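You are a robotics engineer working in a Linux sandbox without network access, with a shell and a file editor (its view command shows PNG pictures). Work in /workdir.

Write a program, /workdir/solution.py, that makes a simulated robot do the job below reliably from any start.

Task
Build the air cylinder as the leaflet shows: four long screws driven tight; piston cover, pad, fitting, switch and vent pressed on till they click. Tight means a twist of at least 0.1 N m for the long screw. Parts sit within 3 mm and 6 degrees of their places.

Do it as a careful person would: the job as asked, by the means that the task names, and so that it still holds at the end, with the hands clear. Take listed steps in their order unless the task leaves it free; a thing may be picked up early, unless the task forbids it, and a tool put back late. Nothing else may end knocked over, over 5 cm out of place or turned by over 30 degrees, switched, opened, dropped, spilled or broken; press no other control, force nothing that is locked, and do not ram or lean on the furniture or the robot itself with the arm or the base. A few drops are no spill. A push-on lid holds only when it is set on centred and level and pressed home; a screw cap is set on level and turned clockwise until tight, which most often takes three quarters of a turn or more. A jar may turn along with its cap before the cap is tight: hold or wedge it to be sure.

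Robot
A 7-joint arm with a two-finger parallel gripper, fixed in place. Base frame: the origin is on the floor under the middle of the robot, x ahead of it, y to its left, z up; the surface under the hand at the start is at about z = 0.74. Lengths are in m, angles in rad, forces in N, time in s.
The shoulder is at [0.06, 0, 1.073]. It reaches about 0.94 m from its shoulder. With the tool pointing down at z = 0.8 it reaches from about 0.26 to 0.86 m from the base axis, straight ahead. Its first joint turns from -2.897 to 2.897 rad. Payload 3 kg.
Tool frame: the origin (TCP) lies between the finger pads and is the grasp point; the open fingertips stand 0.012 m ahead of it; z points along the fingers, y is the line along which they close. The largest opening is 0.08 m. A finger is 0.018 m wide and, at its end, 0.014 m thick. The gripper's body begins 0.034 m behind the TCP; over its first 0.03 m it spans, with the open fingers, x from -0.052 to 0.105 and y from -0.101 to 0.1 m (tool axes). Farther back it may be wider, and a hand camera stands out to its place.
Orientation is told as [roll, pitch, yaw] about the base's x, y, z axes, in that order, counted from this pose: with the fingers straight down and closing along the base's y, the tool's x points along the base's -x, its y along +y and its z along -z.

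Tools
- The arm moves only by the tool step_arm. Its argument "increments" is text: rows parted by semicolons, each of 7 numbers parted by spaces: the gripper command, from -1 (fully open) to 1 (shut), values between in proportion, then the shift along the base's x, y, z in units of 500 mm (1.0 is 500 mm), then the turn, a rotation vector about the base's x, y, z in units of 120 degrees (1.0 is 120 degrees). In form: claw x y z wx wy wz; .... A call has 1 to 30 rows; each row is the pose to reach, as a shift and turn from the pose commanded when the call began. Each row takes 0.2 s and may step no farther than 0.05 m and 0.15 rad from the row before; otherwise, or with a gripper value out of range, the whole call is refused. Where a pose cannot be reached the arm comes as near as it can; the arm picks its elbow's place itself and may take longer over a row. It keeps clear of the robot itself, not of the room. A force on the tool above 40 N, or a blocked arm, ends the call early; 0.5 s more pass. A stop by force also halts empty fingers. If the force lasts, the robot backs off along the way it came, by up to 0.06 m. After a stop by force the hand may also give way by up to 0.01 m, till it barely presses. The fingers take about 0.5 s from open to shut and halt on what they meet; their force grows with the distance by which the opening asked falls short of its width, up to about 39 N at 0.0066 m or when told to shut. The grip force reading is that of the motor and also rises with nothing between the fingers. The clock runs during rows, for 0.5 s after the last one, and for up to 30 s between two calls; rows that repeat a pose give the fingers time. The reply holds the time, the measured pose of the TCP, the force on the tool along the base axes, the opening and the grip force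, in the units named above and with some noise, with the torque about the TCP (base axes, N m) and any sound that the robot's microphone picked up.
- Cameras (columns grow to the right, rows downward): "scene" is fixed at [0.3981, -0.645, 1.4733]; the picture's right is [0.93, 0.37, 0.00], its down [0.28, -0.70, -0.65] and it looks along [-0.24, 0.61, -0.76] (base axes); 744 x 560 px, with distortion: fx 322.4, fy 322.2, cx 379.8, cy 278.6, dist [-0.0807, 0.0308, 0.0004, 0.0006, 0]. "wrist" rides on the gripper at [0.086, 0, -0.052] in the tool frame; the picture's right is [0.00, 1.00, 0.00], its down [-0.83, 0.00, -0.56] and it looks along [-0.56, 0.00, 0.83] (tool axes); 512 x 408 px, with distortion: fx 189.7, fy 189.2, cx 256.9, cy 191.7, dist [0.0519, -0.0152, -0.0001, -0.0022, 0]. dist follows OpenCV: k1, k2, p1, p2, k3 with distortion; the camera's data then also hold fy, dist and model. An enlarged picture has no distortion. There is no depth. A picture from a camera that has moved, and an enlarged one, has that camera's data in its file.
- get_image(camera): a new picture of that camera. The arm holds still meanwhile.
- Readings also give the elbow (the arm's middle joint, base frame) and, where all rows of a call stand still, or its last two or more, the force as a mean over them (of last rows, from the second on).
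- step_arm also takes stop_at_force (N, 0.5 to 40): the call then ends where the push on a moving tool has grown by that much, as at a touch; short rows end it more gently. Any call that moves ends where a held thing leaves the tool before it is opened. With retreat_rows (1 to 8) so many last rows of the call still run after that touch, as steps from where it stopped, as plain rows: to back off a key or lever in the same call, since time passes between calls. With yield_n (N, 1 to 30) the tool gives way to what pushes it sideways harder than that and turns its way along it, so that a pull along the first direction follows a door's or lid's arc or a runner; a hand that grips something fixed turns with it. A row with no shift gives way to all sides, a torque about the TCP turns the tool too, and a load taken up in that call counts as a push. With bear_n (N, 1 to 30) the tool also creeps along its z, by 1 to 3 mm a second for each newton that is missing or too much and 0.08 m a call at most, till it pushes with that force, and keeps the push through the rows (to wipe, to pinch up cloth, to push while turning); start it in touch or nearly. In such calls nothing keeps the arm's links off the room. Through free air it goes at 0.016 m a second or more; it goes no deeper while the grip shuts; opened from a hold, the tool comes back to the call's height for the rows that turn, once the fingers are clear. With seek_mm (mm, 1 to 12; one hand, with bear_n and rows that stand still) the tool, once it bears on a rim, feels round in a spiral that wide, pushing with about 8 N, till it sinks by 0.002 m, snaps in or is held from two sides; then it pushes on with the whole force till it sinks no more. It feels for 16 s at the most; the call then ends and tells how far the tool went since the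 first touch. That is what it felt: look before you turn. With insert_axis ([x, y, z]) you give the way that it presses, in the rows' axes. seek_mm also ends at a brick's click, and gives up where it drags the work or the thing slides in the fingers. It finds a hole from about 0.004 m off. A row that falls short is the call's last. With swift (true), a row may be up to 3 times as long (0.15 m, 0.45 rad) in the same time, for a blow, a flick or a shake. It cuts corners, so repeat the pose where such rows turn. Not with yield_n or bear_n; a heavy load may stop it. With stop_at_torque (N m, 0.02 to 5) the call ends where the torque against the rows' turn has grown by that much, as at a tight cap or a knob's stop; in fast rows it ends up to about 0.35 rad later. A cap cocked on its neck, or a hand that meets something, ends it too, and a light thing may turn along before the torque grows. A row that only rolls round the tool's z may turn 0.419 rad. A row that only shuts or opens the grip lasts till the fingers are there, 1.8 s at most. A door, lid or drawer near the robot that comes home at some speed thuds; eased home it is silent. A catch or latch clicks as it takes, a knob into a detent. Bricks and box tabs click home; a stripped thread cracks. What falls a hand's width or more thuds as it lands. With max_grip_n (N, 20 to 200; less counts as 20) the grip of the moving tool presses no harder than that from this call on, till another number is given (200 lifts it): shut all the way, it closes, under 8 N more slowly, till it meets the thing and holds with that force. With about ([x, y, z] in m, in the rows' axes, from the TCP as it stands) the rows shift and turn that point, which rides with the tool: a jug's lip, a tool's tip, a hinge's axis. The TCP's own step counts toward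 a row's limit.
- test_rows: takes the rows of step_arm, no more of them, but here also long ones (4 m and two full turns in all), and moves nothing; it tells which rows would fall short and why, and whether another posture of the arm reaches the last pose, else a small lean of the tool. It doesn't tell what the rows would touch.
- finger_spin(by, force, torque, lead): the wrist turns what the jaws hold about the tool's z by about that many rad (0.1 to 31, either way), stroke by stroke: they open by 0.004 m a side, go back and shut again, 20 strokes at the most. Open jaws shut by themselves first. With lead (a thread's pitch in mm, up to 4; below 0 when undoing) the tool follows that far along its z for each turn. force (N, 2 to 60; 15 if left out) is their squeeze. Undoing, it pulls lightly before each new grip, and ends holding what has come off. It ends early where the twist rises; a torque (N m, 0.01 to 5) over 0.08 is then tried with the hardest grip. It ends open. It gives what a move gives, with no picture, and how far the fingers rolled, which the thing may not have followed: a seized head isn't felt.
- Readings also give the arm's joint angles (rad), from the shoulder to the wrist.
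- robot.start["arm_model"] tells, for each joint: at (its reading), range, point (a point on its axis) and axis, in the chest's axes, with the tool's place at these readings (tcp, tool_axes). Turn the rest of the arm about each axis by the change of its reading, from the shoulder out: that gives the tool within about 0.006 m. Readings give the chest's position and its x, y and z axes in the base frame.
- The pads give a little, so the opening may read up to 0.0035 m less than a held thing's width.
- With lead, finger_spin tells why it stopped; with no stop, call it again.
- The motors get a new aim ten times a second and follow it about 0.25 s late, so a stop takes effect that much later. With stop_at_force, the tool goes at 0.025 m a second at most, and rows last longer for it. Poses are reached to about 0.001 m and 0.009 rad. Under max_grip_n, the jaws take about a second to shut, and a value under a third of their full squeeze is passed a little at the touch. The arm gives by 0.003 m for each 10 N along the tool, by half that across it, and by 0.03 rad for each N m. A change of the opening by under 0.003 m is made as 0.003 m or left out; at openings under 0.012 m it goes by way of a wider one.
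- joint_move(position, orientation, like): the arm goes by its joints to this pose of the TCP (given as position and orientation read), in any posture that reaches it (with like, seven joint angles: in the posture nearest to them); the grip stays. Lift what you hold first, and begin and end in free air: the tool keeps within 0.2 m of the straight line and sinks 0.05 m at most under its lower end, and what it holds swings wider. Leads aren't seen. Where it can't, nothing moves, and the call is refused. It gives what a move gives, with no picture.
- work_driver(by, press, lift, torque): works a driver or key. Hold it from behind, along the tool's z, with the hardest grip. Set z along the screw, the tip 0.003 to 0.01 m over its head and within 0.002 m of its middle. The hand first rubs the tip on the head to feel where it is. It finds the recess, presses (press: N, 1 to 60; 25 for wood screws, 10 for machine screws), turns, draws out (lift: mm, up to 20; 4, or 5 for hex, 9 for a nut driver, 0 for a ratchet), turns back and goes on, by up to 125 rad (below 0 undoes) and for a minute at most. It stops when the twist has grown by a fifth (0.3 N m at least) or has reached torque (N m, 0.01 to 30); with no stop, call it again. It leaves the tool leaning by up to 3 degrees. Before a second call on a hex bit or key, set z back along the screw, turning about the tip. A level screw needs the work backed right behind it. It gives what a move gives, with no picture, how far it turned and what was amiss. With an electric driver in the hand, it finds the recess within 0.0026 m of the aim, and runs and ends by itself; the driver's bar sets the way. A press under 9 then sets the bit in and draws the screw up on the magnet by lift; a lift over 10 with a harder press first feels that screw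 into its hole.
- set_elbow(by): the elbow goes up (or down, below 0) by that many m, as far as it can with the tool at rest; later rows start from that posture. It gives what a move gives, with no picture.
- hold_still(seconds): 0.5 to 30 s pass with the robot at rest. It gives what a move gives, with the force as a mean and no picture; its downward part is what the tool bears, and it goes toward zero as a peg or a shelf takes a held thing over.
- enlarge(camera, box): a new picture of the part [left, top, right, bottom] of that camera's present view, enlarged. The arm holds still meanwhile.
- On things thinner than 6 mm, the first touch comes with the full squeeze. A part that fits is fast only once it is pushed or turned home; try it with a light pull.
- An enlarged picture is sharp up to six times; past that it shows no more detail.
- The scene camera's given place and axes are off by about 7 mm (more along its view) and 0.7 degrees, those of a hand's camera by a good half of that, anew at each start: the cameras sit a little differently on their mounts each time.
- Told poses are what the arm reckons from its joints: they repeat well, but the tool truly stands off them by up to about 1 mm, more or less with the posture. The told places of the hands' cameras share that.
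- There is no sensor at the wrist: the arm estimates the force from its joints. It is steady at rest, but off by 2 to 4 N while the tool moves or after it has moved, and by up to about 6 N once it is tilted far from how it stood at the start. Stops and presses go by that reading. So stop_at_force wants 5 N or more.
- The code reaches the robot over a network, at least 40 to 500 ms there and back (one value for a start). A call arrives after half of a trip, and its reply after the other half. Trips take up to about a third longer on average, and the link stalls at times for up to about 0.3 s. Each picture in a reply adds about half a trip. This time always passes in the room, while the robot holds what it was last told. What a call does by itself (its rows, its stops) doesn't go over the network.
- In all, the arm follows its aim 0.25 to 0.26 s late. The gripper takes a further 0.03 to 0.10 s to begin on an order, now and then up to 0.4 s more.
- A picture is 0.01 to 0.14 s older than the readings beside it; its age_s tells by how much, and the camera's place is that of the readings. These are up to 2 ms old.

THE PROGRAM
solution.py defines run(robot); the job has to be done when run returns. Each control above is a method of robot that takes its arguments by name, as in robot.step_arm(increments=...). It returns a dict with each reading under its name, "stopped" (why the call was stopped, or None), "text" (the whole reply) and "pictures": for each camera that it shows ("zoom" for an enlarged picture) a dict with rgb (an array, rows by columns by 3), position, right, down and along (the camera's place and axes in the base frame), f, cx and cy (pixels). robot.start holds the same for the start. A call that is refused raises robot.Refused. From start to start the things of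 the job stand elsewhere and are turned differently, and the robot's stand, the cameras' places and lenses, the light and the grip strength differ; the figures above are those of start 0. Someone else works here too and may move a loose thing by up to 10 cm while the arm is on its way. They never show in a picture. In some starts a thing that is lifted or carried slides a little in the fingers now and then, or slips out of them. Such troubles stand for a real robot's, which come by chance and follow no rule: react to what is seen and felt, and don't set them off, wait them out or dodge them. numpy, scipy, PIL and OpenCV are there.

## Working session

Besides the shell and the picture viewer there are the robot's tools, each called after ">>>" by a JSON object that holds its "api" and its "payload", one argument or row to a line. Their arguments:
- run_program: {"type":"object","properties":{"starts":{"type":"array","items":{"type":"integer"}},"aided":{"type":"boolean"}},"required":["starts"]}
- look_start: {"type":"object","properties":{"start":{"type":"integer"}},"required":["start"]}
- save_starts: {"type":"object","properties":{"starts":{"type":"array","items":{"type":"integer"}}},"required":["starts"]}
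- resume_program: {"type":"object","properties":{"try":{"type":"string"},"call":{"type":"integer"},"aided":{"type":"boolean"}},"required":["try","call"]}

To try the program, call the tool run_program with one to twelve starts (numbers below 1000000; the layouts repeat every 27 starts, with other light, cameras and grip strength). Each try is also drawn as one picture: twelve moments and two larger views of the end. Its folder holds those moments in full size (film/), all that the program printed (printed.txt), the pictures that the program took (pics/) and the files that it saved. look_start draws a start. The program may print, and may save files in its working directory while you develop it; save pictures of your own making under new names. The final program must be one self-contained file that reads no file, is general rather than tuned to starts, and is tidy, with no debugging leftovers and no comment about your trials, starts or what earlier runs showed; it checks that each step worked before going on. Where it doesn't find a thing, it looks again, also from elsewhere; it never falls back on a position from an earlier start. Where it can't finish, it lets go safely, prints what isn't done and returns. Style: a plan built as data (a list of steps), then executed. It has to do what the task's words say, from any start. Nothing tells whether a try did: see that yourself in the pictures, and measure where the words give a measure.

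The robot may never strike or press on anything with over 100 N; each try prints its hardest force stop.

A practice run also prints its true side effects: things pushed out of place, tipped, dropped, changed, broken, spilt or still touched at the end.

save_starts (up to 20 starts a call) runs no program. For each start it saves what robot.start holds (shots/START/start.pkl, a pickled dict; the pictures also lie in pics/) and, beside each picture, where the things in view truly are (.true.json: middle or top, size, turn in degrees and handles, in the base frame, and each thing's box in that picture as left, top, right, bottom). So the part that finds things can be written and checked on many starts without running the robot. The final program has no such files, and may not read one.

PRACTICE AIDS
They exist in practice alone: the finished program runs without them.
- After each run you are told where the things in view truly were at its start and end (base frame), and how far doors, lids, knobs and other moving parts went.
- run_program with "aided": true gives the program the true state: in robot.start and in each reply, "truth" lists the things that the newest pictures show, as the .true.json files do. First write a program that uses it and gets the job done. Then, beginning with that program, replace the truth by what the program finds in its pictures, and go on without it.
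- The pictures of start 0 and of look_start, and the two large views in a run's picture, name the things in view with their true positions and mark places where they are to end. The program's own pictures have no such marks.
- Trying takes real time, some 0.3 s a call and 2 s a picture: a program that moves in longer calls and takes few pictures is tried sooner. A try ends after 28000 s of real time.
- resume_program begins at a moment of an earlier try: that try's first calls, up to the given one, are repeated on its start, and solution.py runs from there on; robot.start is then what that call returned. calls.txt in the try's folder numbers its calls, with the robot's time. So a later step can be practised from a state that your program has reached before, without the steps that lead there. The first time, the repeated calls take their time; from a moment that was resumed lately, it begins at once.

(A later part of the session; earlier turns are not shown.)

```bash
cd /workdir; cat dev/src/00*.py dev/src/10*.py dev/src/20*.py dev/src/30*.py
```

```text
"""Builds the air cylinder of the leaflet.

The wrist camera is calibrated on the fixture and the bench is surveyed. Every
part is then measured where it lies, gripped clear of its neighbours, measured
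again in the fingers, set in its place and checked there.
"""
from copy import copy
from dataclasses import dataclass, field, replace
from functools import cached_property, lru_cache
from heapq import heapify, heappop, heappush
from itertools import cycle, product
from operator import attrgetter, itemgetter

import cv2
import numpy as np
from scipy.optimize import least_squares
from scipy.spatial import cKDTree
from scipy.spatial.transform import Rotation

MM = 0.001
DEG = np.pi / 180
EX, EY, UP = np.eye(3)
BENCH_Z = 0.74
SKIN_STEP = 4 * MM
TOOL_DOWN = np.diag([-1.0, 1.0, -1.0])
WIDE_OPEN = 0.08


class Trouble(Exception):
    """A step did not work as it should."""


class Lost(Trouble):
    """A part has gone astray near the hand."""

    def __init__(self, kind):
        super().__init__(f"the {kind.name} has gone astray")
        self.kind = kind


# ---------------------------------------------------------------- geometry

def unit(v):
    return v / (np.linalg.norm(v, axis=-1, keepdims=True) + 1e-12)


def length(v):
    return float(np.linalg.norm(v))


def flat(v):
    return np.array([v[0], v[1], 0.0])


def turn(rotvec):
    return cv2.Rodrigues(np.asarray(rotvec, float))[0]


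def turn_between(a, b):
    """The shortest turn that takes direction a to direction b."""
    return turn(unit(np.cross(a, b)) * angle_between(a, b))


def rotvec_of(rot):
    return Rotation.from_matrix(rot).as_rotvec()


def angle_between(a, b):
    return float(np.arctan2(length(np.cross(a, b)), np.dot(a, b)))


def heading(v):
    return float(np.arctan2(v[1], v[0]))


def wrap(angle, period=2 * np.pi):
    return (angle + period / 2) % period - period / 2


def pose(p=(0, 0, 0), rot=None):
    t = np.eye(4)
    t[:3, 3] = p
    if rot is not None:
        t[:3, :3] = rot
    return t


def inverse(t):
    return pose(-t[:3, :3].T @ t[:3, 3], t[:3, :3].T)


def apply(t, points):
    return np.asarray(points, float) @ t[:3, :3].T + t[:3, 3]


def shifted(t, by):
    return pose(t[:3, 3] + by, t[:3, :3])


def at_height(t, z):
    return shifted(t, UP * (z - t[2, 3]))


def nudged(t, x, pivot=None):
    """The pose shifted by x[:3] and turned by x[3:] about a pivot, or else its own origin."""
    rot = turn(x[3:6])
    pivot = t[:3, 3] if pivot is None else pivot
    return pose(pivot + x[:3] + rot @ (t[:3, 3] - pivot), rot @ t[:3, :3])


def blend(a, b, share):
    rot = turn(share * rotvec_of(b[:3, :3] @ a[:3, :3].T)) @ a[:3, :3]
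    return pose(a[:3, 3] + share * (b[:3, 3] - a[:3, 3]), rot)


def spins_of(count):
    """Evenly spaced turns about z, as poses."""
    return [pose(rot=turn(UP * angle)) for angle in np.linspace(0, 2 * np.pi, count, endpoint=False)]


def tool_axes(yaw, tilt=0.0):
    """Fingers down with the camera behind them as seen along yaw; a positive
    tilt raises the camera's side."""
    return turn(UP * yaw) @ turn(EY * tilt) @ TOOL_DOWN

# ---------------------------------------------------------------- shapes

def box_crossing(points, way, half):
    """How far from the points lines along way enter and leave a box about the origin."""
    rate = 1 / np.where(np.abs(way) < 1e-9, 1e-9, way)
    middle, span = -points * rate, half * np.abs(rate)
    enter, leave = (middle - span).T, (middle + span).T
    return np.maximum(np.maximum(enter[0], enter[1]), enter[2]), np.minimum(np.minimum(leave[0], leave[1]), leave[2])


class Block:
    """A box between two corners, with rounded edges, in mm."""

    def __init__(self, paint, low, high, rounding=0.0):
        self.paint, self.rounding, self.lines = paint, rounding * MM, []
        low, high = np.array(low) * MM, np.array(high) * MM
        self.centre, self.half = (low + high) / 2, np.abs(high - low) / 2

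    def distance(self, points):
        q = np.abs(points - self.centre) - self.half
        return np.linalg.norm(np.maximum(q, 0), axis=-1) + np.minimum(q.max(-1), 0)

    def hides(self, points, way):
        enter, leave = box_crossing(points - self.centre, way, self.half - 0.3 * self.rounding - 0.1 * MM)
        return np.minimum(leave, 1) > np.maximum(enter, 0)

    def outline(self, eye):
        """The twelve edges, each where an eye sees it on its rounding."""
        lines, core = [], self.half - self.rounding
        for along, u, v in (np.roll(np.eye(3), k, 0) for k in range(3)):
            for out in (u + v, u - v, v - u, -u - v):
                middle = self.centre + core * out
                side = unit(u * ((eye - middle) @ v) - v * ((eye - middle) @ u))
                side *= np.sign(side @ out)
                way = side if (side * out >= 0).all() else unit(out)
                lines.append(middle + self.rounding * way + np.outer([-1, 1], core * along))
        return lines

    def skin(self):
        step = max(SKIN_STEP, length(self.half) / 25)
        ticks = [np.linspace(-h, h, int(2 * h / step) + 2) for h in self.half]
        grid = np.stack(np.meshgrid(*ticks), -1).reshape(-1, 3)
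        return self.centre + grid[(np.abs(grid) > self.half - 1e-9).any(1)]


class Lathe:
    """A turned body, from its outer and inner profiles: (radius, height) in mm."""

    def __init__(self, paint, outer, inner=(), edges=True):
        self.paint = paint
        self.outer = np.array(outer, float) * MM
        self.inner = np.array(inner, float).reshape(-1, 2) * MM
        low, high = self.outer[0, 1], self.outer[-1, 1]
        self.centre = UP * (low + high) / 2
        self.half = np.array([self.outer[:, 0].max(), self.outer[:, 0].max(), (high - low) / 2])
        self.bands = [(a, b) for a, b in zip(self.outer, self.outer[1:]) if b[1] > a[1]]
        self.lines = [circle(r / MM, z / MM) for r, z in [*self.outer, *self.inner] if edges]

    def distance(self, points):
        """The distance from the body with its bore filled."""
        r, z = np.hypot(points[..., 0], points[..., 1]), points[..., 2]
        gaps = []
        for a, b in self.bands:
            side, end = r - max(a[0], b[0]), np.maximum(a[1] - z, z - b[1])
            gaps.append(np.hypot(np.maximum(side, 0), np.maximum(end, 0))
                        + np.minimum(np.maximum(side, end), 0))
        return np.min(gaps, 0)

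    def contains(self, points):
        r, z = np.hypot(points[..., 0], points[..., 1]), points[..., 2]
        slack = 0.1 * MM
        inside = (z > self.outer[0, 1] + slack) & (z < self.outer[-1, 1] - slack)
        for dz in (-slack / 2, slack / 2):
            inside &= r < np.interp(z + dz, self.outer[:, 1], self.outer[:, 0]) - slack
            if len(self.inner):
                inside &= r > np.interp(z + dz, self.inner[:, 1], self.inner[:, 0]) + slack
        return inside

    def hides(self, points, way):
        enter, leave = box_crossing(points - self.centre, way, self.half)
        enter, leave = np.maximum(enter, 0), np.minimum(leave, 1)
        hidden = leave > enter
        steps = enter[hidden, None] + (leave - enter)[hidden, None] * np.linspace(0.05, 1, 32) ** 2
        hidden[hidden] = self.contains(points[hidden, None] + steps[..., None] * way[hidden, None]).any(1)
        return hidden

    def outline(self, eye):
        """The lines along which the body's sides turn away from an eye."""
        lines = []
        for a, b in self.bands:
            slope = (b[0] - a[0]) / (b[1] - a[1])
            cos = (a[0] + slope * (eye[2] - a[1])) / (np.hypot(eye[0], eye[1]) + 1e-9)
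            if abs(cos) < 1 and b[1] - a[1] > 2 * MM:
                for side in (-1, 1):
                    out = turn(UP * (heading(eye) + side * np.arccos(cos)))[:, 0]
                    lines.append(np.array([out * r + UP * z for r, z in (a, b)]))
        return lines

    def skin(self):
        bore = self.inner if len(self.inner) else self.outer[[0, -1]] * [0, 1]
        rim = np.vstack([bore[:1], self.outer, bore[::-1] if len(self.inner) else bore[1:]])
        rings = []
        for a, b in zip(rim, rim[1:]):
            for r, z in np.linspace(a, b, int(length(b - a) / SKIN_STEP) + 2)[:-1]:
                phi = np.linspace(0, 2 * np.pi, int(2 * np.pi * r / SKIN_STEP) + 2)[:-1]
                rings.append(np.stack([r * np.cos(phi), r * np.sin(phi), z + 0 * phi], 1))
        return np.vstack(rings)


class Coil(Lathe):
    """A wire spring, in mm. Its outline is that of the wire, and it hides nothing."""

    def __init__(self, paint, radius, wire, height, turns):
        super().__init__(paint, [(radius + wire, 0), (radius + wire, height)],
                         [(radius - wire, 0), (radius - wire, height)], edges=False)
        share = np.linspace(0, 1, 200)
        phi = 2 * np.pi * turns * share
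        self.path = MM * np.stack([radius * np.cos(phi), radius * np.sin(phi), wire + share * (height - 2 * wire)], 1)
        self.wire = wire * MM

    def hides(self, points, way):
        return np.zeros(len(points), bool)

    def outline(self, eye):
        side = self.wire * unit(np.cross(np.gradient(self.path, axis=0), eye - self.path))
        return [self.path + side, self.path - side]


def circle(radius, z, at=(0, 0)):
    phi = np.linspace(0, 2 * np.pi, 97)
    return MM * np.stack([at[0] + radius * np.cos(phi), at[1] + radius * np.sin(phi), z + 0 * phi], 1)


def rectangle(x0, y0, x1, y1, z):
    corners = MM * np.array([[x0, y0, z], [x1, y0, z], [x1, y1, z], [x0, y1, z]])
    return [corners[[i, (i + 1) % 4]] for i in range(4)]


def ring(paint, outer, inner, height, bevel=1.0, lead=1.0):
    ro, ri = outer / 2, inner / 2
    side = [(ro - bevel, 0), (ro, bevel), (ro, height - bevel), (ro - bevel, height)]
    bore = [(ri + lead, 0), (ri, lead), (ri, height - lead), (ri + lead, height)]
    return Lathe(paint, side if bevel else side[1:3], bore if lead else bore[1:3])


class Shape:
    """Solid bodies and further visible lines, in a thing's own frame."""

    def __init__(self, *solids, lines=()):
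        self.solids = solids
        self.lines = [line for solid in solids for line in solid.lines] + list(lines)
        skins = [solid.skin() for solid in solids]
        self.skin = np.vstack(skins)
        self.paints = np.repeat([solid.paint for solid in solids], [len(skin) for skin in skins])
        self.centre = (self.skin.min(0) + self.skin.max(0)) / 2
        self.radius = float(np.linalg.norm(self.skin - self.centre, axis=1).max())

    def distance(self, points):
        return np.min([solid.distance(points) for solid in self.solids], 0)

    def hides(self, points, eye):
        """Which points the shape hides from an eye, all in the shape's frame."""
        return np.any([solid.hides(points, eye - points) for solid in self.solids], 0)

    def edges(self, eye, step):
        """Points along the lines that an eye sees, and the lines' directions there."""
        points, ways = [], []
        for line in self.lines + [line for solid in self.solids for line in solid.outline(eye)]:
            run = np.r_[0, np.cumsum(np.linalg.norm(np.diff(line, axis=0), axis=1))]
            count = max(2, round(run[-1] / step))
            at = (np.arange(count) + 0.5) / count * run[-1]
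            points.append(np.stack([np.interp(at, run, line[:, k]) for k in range(3)], 1))
            ways.append(unit(np.diff(line, axis=0))[np.searchsorted(run, at) - 1])
        points, ways = np.vstack(points), np.vstack(ways)
        seen = ~self.hides(points, eye)
        return points[seen], ways[seen]


# ---------------------------------------------------------------- the things of the job

@dataclass(eq=False)
class Grip:
    """A way to hold a thing, in mm and degrees."""
    point: tuple                # midway between the fingers, in the thing's frame
    width: float
    depth: float = 9            # how far the fingertips go down past the point
    spins: tuple = ()           # turns of the hand about the thing's axis; any if it is round
    most_tilt: float = 43       # how far the fingers may slant


@dataclass(eq=False)
class Kind:
    """What is known of a sort of thing beforehand."""
    name: str
    shape: Shape
    rests: list                 # the ways it stands or lies, as poses over a point of the bench
    folds: int = 0              # how often it looks the same in a turn about its axis; 0 if round
    grips: tuple = ()
    flips: bool = False         # either end may be up
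    lean: float = 1 * DEG       # how far it may lean from a rest
    rise: float = 1 * MM        # how far it may lie above a rest
    phases: int = 1             # how many turns about its axis to try in a picture

    def likenesses(self, steps=24):
        """The turns in its own frame that leave it as it was."""
        spins = spins_of(self.folds or steps)
        flip = pose(2 * self.shape.centre * UP, turn(EY * np.pi))
        return spins + [flip @ spin for spin in spins if self.flips]


@dataclass(eq=False)
class Thing:
    kind: Kind
    pose: np.ndarray

    @property
    def centre(self):
        return apply(self.pose, self.kind.shape.centre)

    @property
    def skin(self):
        return apply(self.pose, self.kind.shape.skin)

    @property
    def upright(self):
        return abs(self.pose[2, 2]) > 0.7

    @property
    def yaw(self):
        return heading(self.pose[:3, 0]) * bool(self.kind.folds) if self.upright else heading(self.pose[:3, 2])

    def distance(self, points):
        return self.kind.shape.distance(apply(inverse(self.pose), points))

    def hides(self, points, eye):
        back = inverse(self.pose)
        return self.kind.shape.hides(apply(back, points), apply(back, eye))


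def standing(height=0.0):
    return pose(UP * height * MM)


def lying(near, far):
    """The rest of a turned body on two points of its profile, (radius, height) in mm."""
    rot = turn(EY * (np.pi / 2 + np.arctan2(near[0] - far[0], far[1] - near[1])))
    return pose(-rot @ np.array([near[0], 0, near[1]]) * MM, rot)


def ring_kind(name, paint, outer, inner, bevel=1.0):
    return Kind(name, Shape(ring(paint, outer, inner, 8, bevel)), [standing()], 0, [Grip((0, 0, 4), outer, 3)], True)


def rack_kind(name, x, y, height):
    return Kind(name, Shape(Block("wood", (-x, -y, 0), (x, y, height))), [standing()], 2)


BOLTS = [(x, y) for x in (-21.05, 21.05) for y in (-21.05, 21.05)]
PORT, POCKET, VENT_HOLE = (52.2, 0), (-49.7, 0), (0, 46.6)

FIXTURE = Kind("fixture", Shape(
    Block("grey", (-90, -55, 0), (90, 55, 12), 0.7),
    Block("grey", (-63.3, -29, 12), (67.7, 29, 34), 0.5),
    Block("yellow", (-70, -53, 11.7), (70, -47.4, 12.1)),
    Lathe("steel", [(19.8, 34), (19.8, 42.5), (18.3, 44)], [(6.05, 34), (6.05, 43), (7.05, 44)]),
    lines=[circle(5.67, 34, at) for at in BOLTS] + [circle(5.1, 34, PORT)] + rectangle(-55.1, -7.4, -44.3, 7.4, 34),
), [standing()], 1)
LEAFLET = Kind("leaflet", Shape(Block("paper", (-211, 0, -2), (211, 301, 0))),
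               [pose(UP * 2 * MM, turn(EX * 60 * DEG))], 1)
DRIVER_RACK = rack_kind("driver rack", 95, 35, 70)
SCREW_RACK = rack_kind("screw rack", 85, 30, 58)
SWITCH_RACK = rack_kind("switch rack", 105, 30, 22)
CAP_HOLDER = rack_kind("cap holder", 55, 25, 11.3)
GASKET_HOLDER = Kind("gasket holder", Shape(
    Block("wood", (-30, -35, 0), (30, 35, 8)), Block("wood", (-8, -30, 8), (8, 30, 16))), [standing()], 2)
HAND_DRIVER = Kind("hand driver", Shape(
    Lathe("lemon", [(10, 85), (11, 105), (15, 130), (15, 185), (11, 197)])), [standing()])
BIT_TIP = 7
DRIVER = Kind("electric driver", Shape(
    Lathe("steel", [(0.8, BIT_TIP), (3.3, BIT_TIP + 5), (3.3, 92)], edges=False),
    Lathe("black", [(4.5, 92), (14.2, 99.5), (14.2, 117)]),
    Block("scarlet", (-4, -32, 104), (4, 0, 112), 0.8),
    Block("scarlet", (-21, -21, 117), (21, 21, 226), 6.5),
    lines=[MM * np.array([[x, y, 131.4], [x, y, 195.5]]) for x in (-21.05, 21.05) for y in (-13, 13)]
    + [MM * np.array([[x, -13, z], [x, 13, z]]) for x in (-21.05, 21.05) for z in (131.4, 195.5)],
), [standing()], 1, [Grip((0, 0, 206), 42, spins=(0, 180, 270), most_tilt=3)])

SWITCH = Kind("switch", Shape(
    Block("orange", (-4, -6, 0), (4, 6, 14), 1), Block("orange", (-6, -8, 14), (6, 8, 54), 1.3),
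    lines=[circle(2, 54)]), [standing(8)], 2,
    [Grip((0, 0, 44), 16, spins=(0, 180)), Grip((0, 0, 44), 12, spins=(90, 270))])
GASKET = Kind("gasket", Shape(ring("red", 49.8, 40.3, 4, 0, 0)), [standing(16)], 0, [Grip((0, 0, 3), 50, 3.5)], True)
FITTING = Kind("fitting", Shape(
    Lathe("steel", [(2.9, 0), (3.9, 1), (3.9, 11.6), (8.7, 11.6), (8.7, 17.8)]),
    Lathe("black", [(7.25, 17.8), (7.25, 33.7)]),
    Lathe("blue", [(7.6, 33.7), (7.6, 37.6)])), [lying((8, 14), (7.6, 37))], 0,
    [Grip((0, 0, 29), 15), Grip((0, 0, 34), 15), Grip((0, 0, 15), 17.4)], lean=3 * DEG)
ROD = Kind("rod", Shape(
    Lathe("steel", [(4.8, 0), (5.8, 1), (5.8, 8), (18.5, 8), (18.5, 13)]),
    Lathe("steel", [(10, 13), (10, 37), (9, 38)]),
    Lathe("steel", [(8, 38), (8, 141.5), (7, 142.5), (5, 142.5), (5, 154.5), (4, 155.5)]),
), [standing(), lying((18.5, 13), (8, 142))], 0,
    [Grip((0, 0, z), 16) for z in (131, 95, 70, 52)] + [Grip((0, 0, 29), 20)], rise=4 * MM)
SEAL = ring_kind("seal", "blue", 39.3, 20.6)
MAGNET = ring_kind("magnet", "brown", 37.1, 20.7)
COVER = ring_kind("piston cover", "white", 37.1, 16.5, 0)
SPRING = Kind("spring", Shape(Coil("steel", 11.5, 1, 39.5, 7)), [standing()], 0, [Grip((0, 0, 30), 25)], True,
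              phases=5)
BUMPER = ring_kind("bumper", "yellow", 30.1, 16.5)
BARREL = Kind("barrel", Shape(ring("grey", 48, 40.3, 100, 0.5, 1.2)), [standing()], 0, [Grip((0, 0, 96), 48, 7)], True)
CAP = Kind("front cap", Shape(
    Block("grey", (-28.8, -28.8, 0), (28.8, 59.6, 18), 0.5),
    Lathe("grey", [(18.8, -6), (19.8, -5), (19.8, 0)], edges=False),
    lines=[circle(3.9, 18, at) for at in BOLTS] + [circle(12.2, 18), circle(4.85, 18, VENT_HOLE)],
), [pose(UP * 7 * MM, turn(EX * -6 * DEG))], 1,
    [Grip((0, y, 14), 57.6, 5, (90, 270)) for y in (16, 34, -2, 48, -17)], lean=8 * DEG, rise=4 * MM)
SCREW = Kind("long screw", Shape(
    Lathe("steel", [(2.3, 0), (3, 0.7), (3, 130.5), (5.4, 130.5), (5.4, 133.6), (4.5, 134.5)])),
    [standing(8)], 0, [Grip((0, 0, 119), 6)])
BUSH = Kind("bush", Shape(
    Lathe("brass", [(10.75, 0), (10.75, 16.5), (15, 16.5), (15, 20.5), (14.5, 21)], [(8.3, 0), (8.3, 20), (9.3, 21)]),
), [standing()], 0, [Grip((0, 0, 19), 30, 5)])
WIPER = ring_kind("wiper", "green", 26, 16.5)
PAD = Kind("pad", Shape(Lathe("black", [(18, 0), (18, 20.7), (15.2, 23.5)])), [standing()], 0, [Grip((0, 0, 14), 36)])
VENT = Kind("vent", Shape(
    Lathe("brass", [(2.95, 0), (3.95, 1), (3.95, 11), (9.3, 11), (9.3, 17)]),
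    Lathe("ochre", [(8.5, 17), (7.5, 42), (5.5, 44)])), [lying((8.5, 14), (7.5, 42))], 0,
    [Grip((0, 0, 31), 16), Grip((0, 0, 37), 15.5), Grip((0, 0, 15), 18.6)], lean=3 * DEG)

LOOSE = [FITTING, ROD, SEAL, MAGNET, SEAL, COVER, SPRING, BUMPER, BARREL, CAP, BUSH, WIPER, PAD, VENT]
FURNITURE = {       # with what belongs to each piece, in its frame
    LEAFLET: [(LEAFLET, pose([0, 0.301, 0], turn(EX * -120 * DEG)))],
    DRIVER_RACK: [(DRIVER, pose([-0.0425, 0, 0])), (HAND_DRIVER, pose([0.0425, 0, 0]))],
    SCREW_RACK: [(SCREW, pose([x, 0, 0.008])) for x in (-0.06, -0.02, 0.02, 0.06)],
    SWITCH_RACK: [(SWITCH, pose([0.075, 0, 0.008]))],
    GASKET_HOLDER: [(GASKET, standing(16))],
    CAP_HOLDER: [],
}


@lru_cache
def fingers_shape(opening_mm):
    """The fingers in the tool's frame."""
    gap = opening_mm / 2
    return Shape(*[Block("black", (-x, side * (gap + y0), z0), (x, side * (gap + y1), z1)) for side in (-1, 1)
                   for x, y0, y1, z0, z1 in [(9, 0, 14, -6, 12), (10, 4, 20, -20, -6), (11, 4, 27, -35, -20)]])


PALM = Shape(Block("white", (-23, -104, -50), (23, 104, -34)), Block("white", (-28, -104, -70), (28, 104, -50)),
             Block("white", (-32, -104, -104), (32, 104, -70)), Block("black", (-53, -16, -77), (-23, 16, -34)))
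WRIST = Shape(Block("black", (23, -7, -92), (75, 7, -55)), Block("black", (68, -16, -70), (91, 16, -34)),
              Block("black", (91, -16, -66), (98, 16, -38)), Block("black", (98, -16, -62), (105, 16, -46)),
              Block("white", (-45, -45, -170), (45, 45, -104)), Block("white", (-33, -95, -152), (33, 95, -104)))


@lru_cache
def hand_kind(opening_mm):
    """What the wrist camera can see of the hand."""
    return Kind("hand", Shape(*fingers_shape(opening_mm).solids, *PALM.solids), [])

cat: 'dev/src/00*.py': No such file or directory
```

```bash
cd /workdir; cat dev/src/40*.py dev/src/45*.py
```

```text
# ---------------------------------------------------------------- pictures

# Mean and spread of each paint, as colours_of gives them, less the colour of the bench.
PAINTS = {
    "bench": ((0.0, 0.0, -0.1), (0.04, 0.04, 0.55)),
    "wood": ((0.38, -0.5, 0.0), (0.07, 0.11, 0.55)),
    "paper": ((0.19, -0.2, 0.25), (0.05, 0.06, 0.5)),
    "grey": ((0.13, -0.13, -0.05), (0.045, 0.045, 0.5)),
    "steel": ((0.16, -0.15, 0.05), (0.06, 0.06, 0.5)),
    "white": ((0.18, -0.19, 0.4), (0.05, 0.05, 0.3)),
    "black": ((0.11, -0.09, -1.05), (0.1, 0.1, 0.38)),
    "blue": ((-0.2, 0.32, -0.25), (0.14, 0.11, 0.4)),
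    "brown": ((0.28, -0.18, -0.45), (0.08, 0.07, 0.3)),
    "yellow": ((0.3, -0.85, 0.15), (0.1, 0.25, 0.4)),
    "brass": ((0.31, -0.65, -0.05), (0.1, 0.26, 0.6)),
    "ochre": ((0.39, -0.56, -0.4), (0.1, 0.22, 0.3)),
    "green": ((-0.3, -0.45, -0.1), (0.14, 0.18, 0.4)),
    "red": ((0.85, -0.38, -0.5), (0.25, 0.14, 0.5)),
    "scarlet": ((1.13, -0.25, -0.7), (0.17, 0.08, 0.5)),
    "lemon": ((0.44, -1.4, 0.0), (0.1, 0.3, 0.5)),
    "orange": ((0.68, -0.62, -0.2), (0.18, 0.15, 0.4)),
}


def colours_of(rgb):
    """Redness, blueness and brightness, as logarithms."""
    r, g, b = cv2.split(np.log(cv2.GaussianBlur(rgb.astype(np.float32), (0, 0), 0.7) + 8))
    return np.dstack([r - g, b - g, g])


def bench_colour(rgb):
    colours = colours_of(rgb)
    blue = colours[..., 1] - colours[..., 0]
    return np.median(colours[blue > np.percentile(blue, 85) - 0.12], 0)


class View:
    """An undistorted wrist picture, with the poses of the camera that took it and of the tool."""

    def __init__(self, picture, camera, tool, opening, bench):
        self.rgb = np.asarray(picture["rgb"])
        self.f, self.centre = picture["f"], np.array([picture["cx"], picture["cy"]]) - 0.5
        self.size = np.array(self.rgb.shape[1::-1])
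        self.camera, self.tool, self.bench = camera, tool, bench
        self.hand = Thing(hand_kind(round(opening / MM)), tool)
        self.tones = np.log(self.rgb.astype(np.float32) + 16)
        self.ridge_maps, self.paint_maps = {}, {}

    def project(self, points):
        """Pixels of points in the camera's frame."""
        return self.centre + self.f * points[..., :2] / np.maximum(points[..., 2:], 1e-3)

    def pixels(self, points):
        return self.project(apply(inverse(self.camera), points))

    def within(self, pixels, margin=0):
        return ((pixels >= margin) & (pixels <= self.size - 1 - margin)).all(-1)

    def shows(self, points, screens=()):
        """Which points are in the picture and not behind the hand or the screening things."""
        seen = self.within(self.pixels(points), 4)
        for thing in [self.hand, *screens]:
            seen[seen] = ~thing.hides(points[seen], self.camera[:3, 3])
        return seen

    @cached_property
    def clear(self):
        """1 where the hand leaves the picture free, else 0."""
        grid = np.stack(np.meshgrid(*(np.arange(0, n, 4) for n in self.size)), -1)
        rays = np.dstack([(grid - self.centre) / self.f, np.ones(grid.shape[:2])]).reshape(-1, 3)
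        hidden = self.hand.hides(apply(self.camera, rays), self.camera[:3, 3]).reshape(grid.shape[:2])
        return cv2.resize(cv2.erode(1 - hidden.astype(np.float32), np.ones((3, 3))), tuple(self.size))

    def beside(self, things):
        """The same view, in which what the things account for counts as not seen."""
        view = copy(self)
        view.clear = self.clear.copy()
        for thing in things:
            points = apply(inverse(self.camera), thing.skin)
            for paint in np.unique(thing.kind.shape.paints):
                pixels = self.project(points[(thing.kind.shape.paints == paint) & (points[:, 2] > 0.02)])
                if self.within(pixels).any():
                    outline = cv2.fillConvexPoly(0 * self.clear, cv2.convexHull(pixels.round().astype(np.int32)), 1)
                    matching = np.minimum(1, 2 * self.likeness(paint)) * cv2.dilate(outline, np.ones((3, 3)))
                    view.clear *= 1 - cv2.dilate(matching, np.ones((3, 3)))
        return view

    def likeness(self, paint):
        """How like a paint each pixel is, from 0 to 1."""
        if paint not in self.paint_maps:
            mean, spread = np.array(PAINTS[paint], np.float32)
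            unlike = (((colours_of(self.rgb) - self.bench - mean) / spread) ** 2).sum(2)
            self.paint_maps[paint] = (1 / (1 + (unlike / 4) ** 2)).astype(np.float32)
        return self.paint_maps[paint]

    def ridges(self, blur):
        """Edge strength (0 to 1) as a vector at twice the angle of the edge's normal."""
        if blur not in self.ridge_maps:
            soft = cv2.GaussianBlur(self.tones, (0, 0), max(1.0, blur / 2))
            gx, gy = (cv2.Sobel(soft, cv2.CV_32F, 1 - k, k, scale=max(1.0, blur / 2) / 8) for k in (0, 1))
            xx, yy, xy = (gx * gx).mean(2), (gy * gy).mean(2), (gx * gy).mean(2)
            floor = max(0.02 ** 2, 6 * float(np.median(xx + yy)))
            ridge = np.dstack([xx - yy, 2 * xy]) / (xx + yy + floor)[..., None]
            self.ridge_maps[blur] = cv2.GaussianBlur(ridge, (0, 0), blur / 2)
        return self.ridge_maps[blur]


def sample(image, pixels):
    """The image's values at an array of pixels, whose last axis is (column, row)."""
    return cv2.remap(image, pixels.astype(np.float32), None, cv2.INTER_LINEAR, borderMode=cv2.BORDER_REPLICATE)


@dataclass
class Sighting:
    """A shape in a view: place(x) is its pose for the unknowns x; screens are things that may hide it."""
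    view: View
    shape: Shape
    place: object
    screens: list = field(default_factory=list)

    def edges(self, x, count):
        """Visible edge points: their pixels, normals and motion with the unknowns."""
        t, view = self.place(x), self.view
        eye = apply(inverse(t), view.camera[:3, 3])
        step = max(self.shape.radius / count, 2.5 * length(eye - self.shape.centre) / view.f)
        points, ways = self.shape.edges(eye, step)
        seen = view.shows(apply(t, points), self.screens)
        points, ways = points[seen], ways[seen]
        pixels = view.pixels(apply(t, points))
        along = unit(view.pixels(apply(t, points + ways * 1e-4)) - pixels)
        motion = np.stack([(view.pixels(apply(self.place(x + 1e-5 * d), points)) - pixels) / 1e-5
                           for d in np.eye(len(x))], -1)
        return pixels, along[:, ::-1] * [1, -1], motion


def search_edges(sightings, x, spread, rng):
    """The unknowns near x at which most model edges lie on picture edges: a
    random search that narrows down, on ever sharper pictures."""
    edges = [s.edges(x, 10) for s in sightings]
    motion = np.concatenate([m for _, _, m in edges]) * spread
    if len(motion) < 10:
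        return x
    reach = np.sqrt((motion ** 2).sum((1, 2)).mean())
    tries = rng.normal(size=(1500, len(x)))
    scatter = np.minimum(1, 1 / (np.sqrt((motion ** 2).sum(1).mean(0)) + 1e-9))
    for blur in [b for b in (12, 8, 5, 3, 2) if b <= max(reach / 3, 2)][-4:] + [2]:
        score = np.zeros(len(tries))
        for sighting, (pixels, normal, moves) in zip(sightings, edges):
            if len(pixels):
                ridge = sample(sighting.view.ridges(blur), pixels + np.tensordot(tries * spread, moves, (1, 2)))
                double = np.stack([normal[:, 0] ** 2 - normal[:, 1] ** 2, 2 * normal[:, 0] * normal[:, 1]], 1)
                score += ridge.reshape(len(tries), -1) @ double.ravel()
        score = score / len(motion) - 0.004 * (tries ** 2).sum(1)
        best = tries[np.argsort(-score)[:40]]
        jitter = rng.normal(size=(600, len(x))) * np.minimum(0.6, scatter * blur * 0.6)
        tries = np.vstack([best, best[(rng.random(600) ** 2 * 40).astype(int)] + jitter])
    return x + best[0] * spread


def nearest_edges(view, pixels, normal, width):
    """For each point: how far along its normal the likeliest picture edge lies, and its weight."""
    steps = np.arange(-np.ceil(2.5 * width) - 2, np.ceil(2.5 * width) + 2.1, 0.5)
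    across = pixels[:, None] + steps[:, None] * normal[:, None]
    along = normal[:, None, ::-1] * [1, -1]
    profile = sum(sample(view.tones, across + k * along) for k in (-1.5, -0.5, 0.5, 1.5)) / 4
    slope = np.sqrt(((profile[:, 3:] - profile[:, :-3]) ** 2).mean(2)) / 1.5
    slope = (slope[:, 1:] + slope[:, :-1]) / 2
    before, here, after = slope[:, :-2], slope[:, 1:-1], slope[:, 2:]
    offset = steps[3:-3] + 0.25 * (before - after) / np.minimum(before - 2 * here + after, -1e-9)
    strength = np.where((here > before) & (here >= after), here ** 2 / (here ** 2 + 0.025 ** 2), 0)
    pick = (np.arange(len(pixels)), (strength * np.exp(-0.5 * (offset / width) ** 2)).argmax(1))
    return np.where(strength[pick] > 0, offset[pick], 0), strength[pick]


def fit_edges(sightings, spread, search=True):
    """Finds the unknowns (0 +- spread) that lay the shapes' edges on the pictures'.
    Returns them with the share of the model's edges that the pictures bear out."""
    spread = np.asarray(spread, float)
    x = np.zeros(len(spread))
    if search:
        x = search_edges(sightings, x, spread, np.random.default_rng(0))
    support = 0.0
    for width in (2.5, 2.0, 1.5, 1.2, 1.0):
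        rows, offsets, weights = [], [], []
        for sighting in sightings:
            pixels, normal, motion = sighting.edges(x, 25)
            if len(pixels):
                offset, weight = nearest_edges(sighting.view, pixels, normal, width)
                rows.append((motion * normal[..., None]).sum(1) * spread)
                offsets.append(offset)
                weights.append(weight)
        if not rows:
            return x, 0.0
        rows, offsets, weights = np.vstack(rows), np.concatenate(offsets), np.concatenate(weights)
        step = np.zeros(len(x))
        for _ in range(4):
            trust = weights / (1 + ((offsets - rows @ step) / width) ** 2) ** 2
            gain = rows.T * trust * 0.1
            step = np.linalg.solve(gain @ rows + np.eye(len(x)), gain @ offsets - x / spread)
        x = x + step * spread
        support = float(trust.sum() / (len(trust) + 8))
    return x, support


def measure(thing, views, spread, screens=(), frame=None):
    """The thing where the views show it, and the share of its edges that they bear out. The spread is
    that of its shift along and turn about a frame's axes, or else the base's axes at its centre."""
    frame = pose(thing.centre) if frame is None else frame
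    fits = []
    for spin in spins_of(thing.kind.phases):
        def place(x, within=inverse(frame) @ thing.pose @ spin):
            return frame @ pose(x[:3], turn(x[3:])) @ within

        x, support = fit_edges([Sighting(view, thing.kind.shape, place, in_line(screens, thing, view))
                                for view in views], spread)
        fits.append((Thing(thing.kind, place(x)), support))
    return max(fits, key=lambda fit: fit[1])


def in_line(things, target, view):
    """Those of the things that may stand between a view's camera and the target."""
    way = unit(target.centre - view.camera[:3, 3])
    return [thing for thing in things if length(np.cross(thing.centre - target.centre, way))
            < thing.kind.shape.radius + target.kind.shape.radius + 10 * MM]



# ---------------------------------------------------------------- finding things by their paints

@lru_cache
def probes(kind):
    """Points on a kind's skin, by paint, and points just off it, where its paints should not show."""
    shape, rng = kind.shape, np.random.default_rng(0)
    gap, count = 6 * MM + 0.015 * shape.radius, int(120 + 2e4 * shape.radius ** 2)
    on = {str(paint): rng.permutation(shape.skin[shape.paints == paint])[:count] for paint in np.unique(shape.paints)}
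    corners = np.vstack([shape.edges(shape.centre + way, 2 * MM)[0] for way in [*np.eye(3), *-np.eye(3)]])
    around = corners[rng.integers(len(corners), size=4000)] + gap * unit(rng.normal(size=(4000, 3)))
    return on, around[shape.distance(around) > 0.7 * gap][:count + 150]


def paint_score(on, around, weights=None):
    """High only where each paint shows on the thing and none of them around it."""
    return np.sqrt(np.exp(np.average(np.log(np.array(on) + 0.03), 0, weights)) * np.maximum(1 - around, 0))


class PaintTest:
    """Tells how well the colours in some views bear out poses near that of a thing."""

    def __init__(self, thing, views, screens):
        on, around = probes(thing.kind)
        self.groups = [([paint], []) for paint in on] + [(list(on), [])]
        for view in views:
            eye, near = view.camera[:3, 3], in_line(screens, thing, view)
            for (_, group), points in zip(self.groups, [*on.values(), around]):
                far = apply(thing.pose, points)
                if points is around:
                    far = eye + (far - eye) * (eye[2] - BENCH_Z) / np.maximum(eye[2] - far[:, 2:], 0.02)
                seen = ~thing.hides(far, eye) & view.shows(far, near)
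                if seen.any():
                    group.append((view, points[seen]))

    def scores(self, poses):
        means = []
        for paints, group in self.groups:
            total, count = np.zeros(len(poses)), 8
            for view, points in group:
                seen = inverse(view.camera) @ np.array(poses)
                pixels = view.project(points @ seen[:, :3, :3].transpose(0, 2, 1) + seen[:, None, :3, 3])
                weight = sample(view.clear, pixels)
                total += (weight * np.max([sample(view.likeness(paint), pixels) for paint in paints], 0)).sum(1)
                count = count + 0.7 * weight.sum(1) + 0.3 * len(points)
            means.append(total / count)
        weights = [min(20, 0.1 + sum(len(points) for _, points in group)) for _, group in self.groups[:-1]]
        return paint_score(means[:-1], means[-1], weights)


def slide_to_fit(thing, views, screens):
    """The thing slid and turned on the bench till its paints fit best."""
    rng, radius = np.random.default_rng(0), thing.kind.shape.radius
    scale = 2 * MM + 0.12 * radius
    while scale > 0.7 * MM:
        moves = rng.normal(size=(120, 6)) * scale * np.array([1, 1, 0, 0, 0, 1 / radius])
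        poses = [thing.pose] + [nudged(thing.pose, move, thing.centre) for move in moves]
        thing = Thing(thing.kind, poses[PaintTest(thing, views, screens).scores(poses).argmax()])
        scale *= 0.65
    return thing


class Sweep:
    """The paints in some views, laid on level grids about a pose on the bench."""
    CELL, LEVEL = 2.5 * MM, 6 * MM

    def __init__(self, views, middle, reach, known=()):
        self.views, self.known, self.layers = [view.beside(known) for view in views], known, {}
        self.count = np.ceil(2 * np.array(reach) / self.CELL).astype(int)
        self.corner = middle @ pose([-reach[0], -reach[1], 0])

    def layer(self, paint, level):
        """The mean likeness to a paint over the views; for paint None, how many views there are."""
        if (paint, level) not in self.layers:
            total = 0
            for view in self.views:
                t = inverse(view.camera) @ shifted(self.corner, UP * level * self.LEVEL)
                lens = np.array([[view.f, 0, view.centre[0]], [0, view.f, view.centre[1]], [0, 0, 1]])
                image = view.clear * (view.likeness(paint) if paint else 1)
                total = total + cv2.warpPerspective(image, lens @ (t[:3, [0, 1, 3]] * [self.CELL, self.CELL, 1]),
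                                                    tuple(self.count), flags=cv2.INTER_LINEAR | cv2.WARP_INVERSE_MAP)
            self.layers[paint, level] = (total + 0.01) / (self.layer(None, level) + 0.1) if paint else total
        return self.layers[paint, level]

    @cached_property
    def bench(self):
        """1 on the grid within the bench's outline and a little beyond, else 0."""
        blue = cv2.morphologyEx((self.layer("bench", 0) > 0.4).astype(np.uint8), cv2.MORPH_OPEN, np.ones((5, 5)))
        outlines = cv2.findContours(blue, cv2.RETR_EXTERNAL, cv2.CHAIN_APPROX_SIMPLE)[0]
        large = [outline for outline in outlines if cv2.contourArea(outline) > 0.002 / self.CELL ** 2]
        within = cv2.fillConvexPoly(0 * blue, cv2.convexHull(np.vstack(large)), 1) if large else 0 * blue
        return cv2.dilate(within, np.ones((7, 7)))

    def on_bench(self, point):
        column, row = np.clip(apply(inverse(self.corner), point)[:2] / self.CELL, 0, self.count - 1).astype(int)
        return self.bench[row, column] > 0

    def mean_over(self, paints, points, stride):
        """For each place on the grid: the paints' mean likeness at points that are counted from it."""
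        nx, ny = self.count
        total = np.zeros((ny, nx), np.float32)[::stride, ::stride].copy()
        for x, y, level in np.round(points / [self.CELL, self.CELL, self.LEVEL]).astype(int):
            for paint in paints:
                part = self.layer(paint, level)[max(y, y % stride)::stride, max(x, x % stride)::stride]
                room = total[max(0, -(y // stride)):, max(0, -(x // stride)):]
                rows, columns = np.minimum(part.shape, room.shape)
                room[:rows, :columns] += part[:rows, :columns]
        return total / max(len(points), 1)

    def guesses(self, kind):
        """The places where a thing of a kind may be, by its paints alone; the likeliest first."""
        on, around = probes(kind)
        peaks = []
        for rest in kind.rests:
            rest = shifted(rest, -flat(apply(rest, kind.shape.centre)))
            ground = apply(rest, around)
            ground = ground[(ground[:, 2] > 0) & ~Thing(kind, rest).hides(ground - UP, UP * 9)]
            groups = [([paint], apply(rest, points[:60 // len(on)])) for paint, points in on.items()]
            groups.append((list(on), ground[:30]))
            extent = np.linalg.norm(apply(rest, kind.shape.skin)[:, :2], axis=1).max()
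            stride = max(1, round(extent / 12 / self.CELL))
            margin = 1 + 2 * int(max(0, extent - 0.1) / self.CELL)
            within = cv2.erode(self.bench, np.ones((margin, margin)))[::stride, ::stride]
            folds = kind.folds if rest[2, 2] > 0.9 else 1
            for yaw in np.arange(0, 2 * np.pi / folds, np.clip(8 * MM / extent, 0.1, 0.3)) if folds else [0]:
                spin = pose(rot=turn(UP * yaw))
                means = [self.mean_over(paints, apply(spin, points), stride) for paints, points in groups]
                score = paint_score(means[:-1], means[-1]) * within
                tops = (score >= cv2.dilate(score, np.ones((7, 7)))) & (score > 0.35)
                peaks += [(score[row, column], np.array([column, row, 0]) * stride * self.CELL, spin @ rest)
                          for row, column in np.argwhere(tops)]
        peaks.sort(key=lambda peak: -peak[0])
        return (Thing(kind, self.corner @ shifted(rest, place)) for _, place, rest in peaks[:1500])

    def spots(self, kinds, count):
        """Where on the bench the paints of the kinds show most, apart from the known things."""
        paints = {paint for kind in kinds for paint in probes(kind)[0]}
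        showing = np.max([self.layer(paint, 1) for paint in paints], 0) * cv2.erode(self.bench, np.ones((15, 15)))
        showing = cv2.GaussianBlur(showing, (0, 0), 2.5)
        for _ in range(count):
            _, most, _, cell = cv2.minMaxLoc(showing)
            if most > 0.2:
                yield apply(self.corner, np.r_[cell, 0] * self.CELL)
            cv2.circle(showing, cell, int(0.07 / self.CELL), 0, -1)


def alike(a, b):
    """Whether two poses of a thing lie so near that fitting leads from one to the other."""
    axis = 0 if a.kind.folds else 2
    agree = a.pose[:3, axis] @ b.pose[:3, axis]
    return (length(a.centre - b.centre) < 6 * MM + 0.5 * a.kind.shape.radius
            and (abs(agree) if a.kind.folds == 2 else agree) > 0.8)


def clash(a, b):
    """Whether two things would take up the same room."""
    if length(a.centre - b.centre) > a.kind.shape.radius + b.kind.shape.radius:
        return False
    a, b = sorted([a, b], key=lambda thing: thing.kind.shape.radius)
    return (b.distance(a.skin[::3]) < 0).mean() > 0.3


def resting_spread(kind, shift):
    return [shift, shift, kind.rise, kind.lean, kind.lean, min(0.15, 1.5 * shift / kind.shape.radius)]


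def verified(thing, views, spread, screens):
    """A thing measured in some views, as (score, thing): how well edges and paints bear it out."""
    thing, support = measure(thing, views, spread, screens)
    return support * PaintTest(thing, views, screens).scores([thing.pose])[0], thing


def findings(kind, sweep, count=3):
    """The likeliest places of things of a kind beside the known ones, each as (score, thing)."""
    guesses, known = [], sweep.known
    for guess in sweep.guesses(kind):
        if not any(alike(guess, other) for other in guesses) and not any(clash(guess, other) for other in known):
            guesses.append(guess)
            if len(guesses) == 3 * count:
                break
    slid = []
    for guess in guesses:
        views = [view for view in sweep.views if view.shows(guess.skin[::7]).mean() > 0.15]
        guess = slide_to_fit(guess, views, known)
        if views and sweep.on_bench(guess.centre):
            slid.append((PaintTest(guess, views, known).scores([guess.pose])[0], guess, views))
    found = []
    for _, guess, views in sorted(slid, key=lambda entry: -entry[0])[:count]:
        found.append(verified(guess, views, resting_spread(kind, 2.5 * MM), known))
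    return sorted(found, key=lambda finding: -finding[0])


def identify(kinds, views, middle, reach, known, least):
    """The things of the listed kinds that the views show beside the known ones, within a reach
    of a pose. Where two kinds fit the same spot, the better fit takes it."""
    wanted, found = list(kinds), []
    for _ in range(2):
        sweep = Sweep(views, middle, reach, known + found)
        options = [finding for kind in dict.fromkeys(wanted) for finding in findings(kind, sweep, 2 + wanted.count(kind))]
        for score, thing in sorted(options, key=lambda option: -option[0]):
            if score > least and thing.kind in wanted and not any(clash(thing, other) for other in known + found):
                wanted.remove(thing.kind)
                found.append(thing)
                NOTE("  found", thing.kind.name, score=score, at=thing.centre / MM)
    return found


def contents(rack, views):
    """The things that belong to a piece of furniture, the way round that fits the views."""
    ways = [[Thing(kind, rack.pose @ spin @ place) for kind, place in FURNITURE[rack.kind]]
            for spin in rack.kind.likenesses()]
    return max(ways, key=lambda things: sum(PaintTest(thing, views, [rack]).scores([thing.pose])[0] for thing in things))
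```

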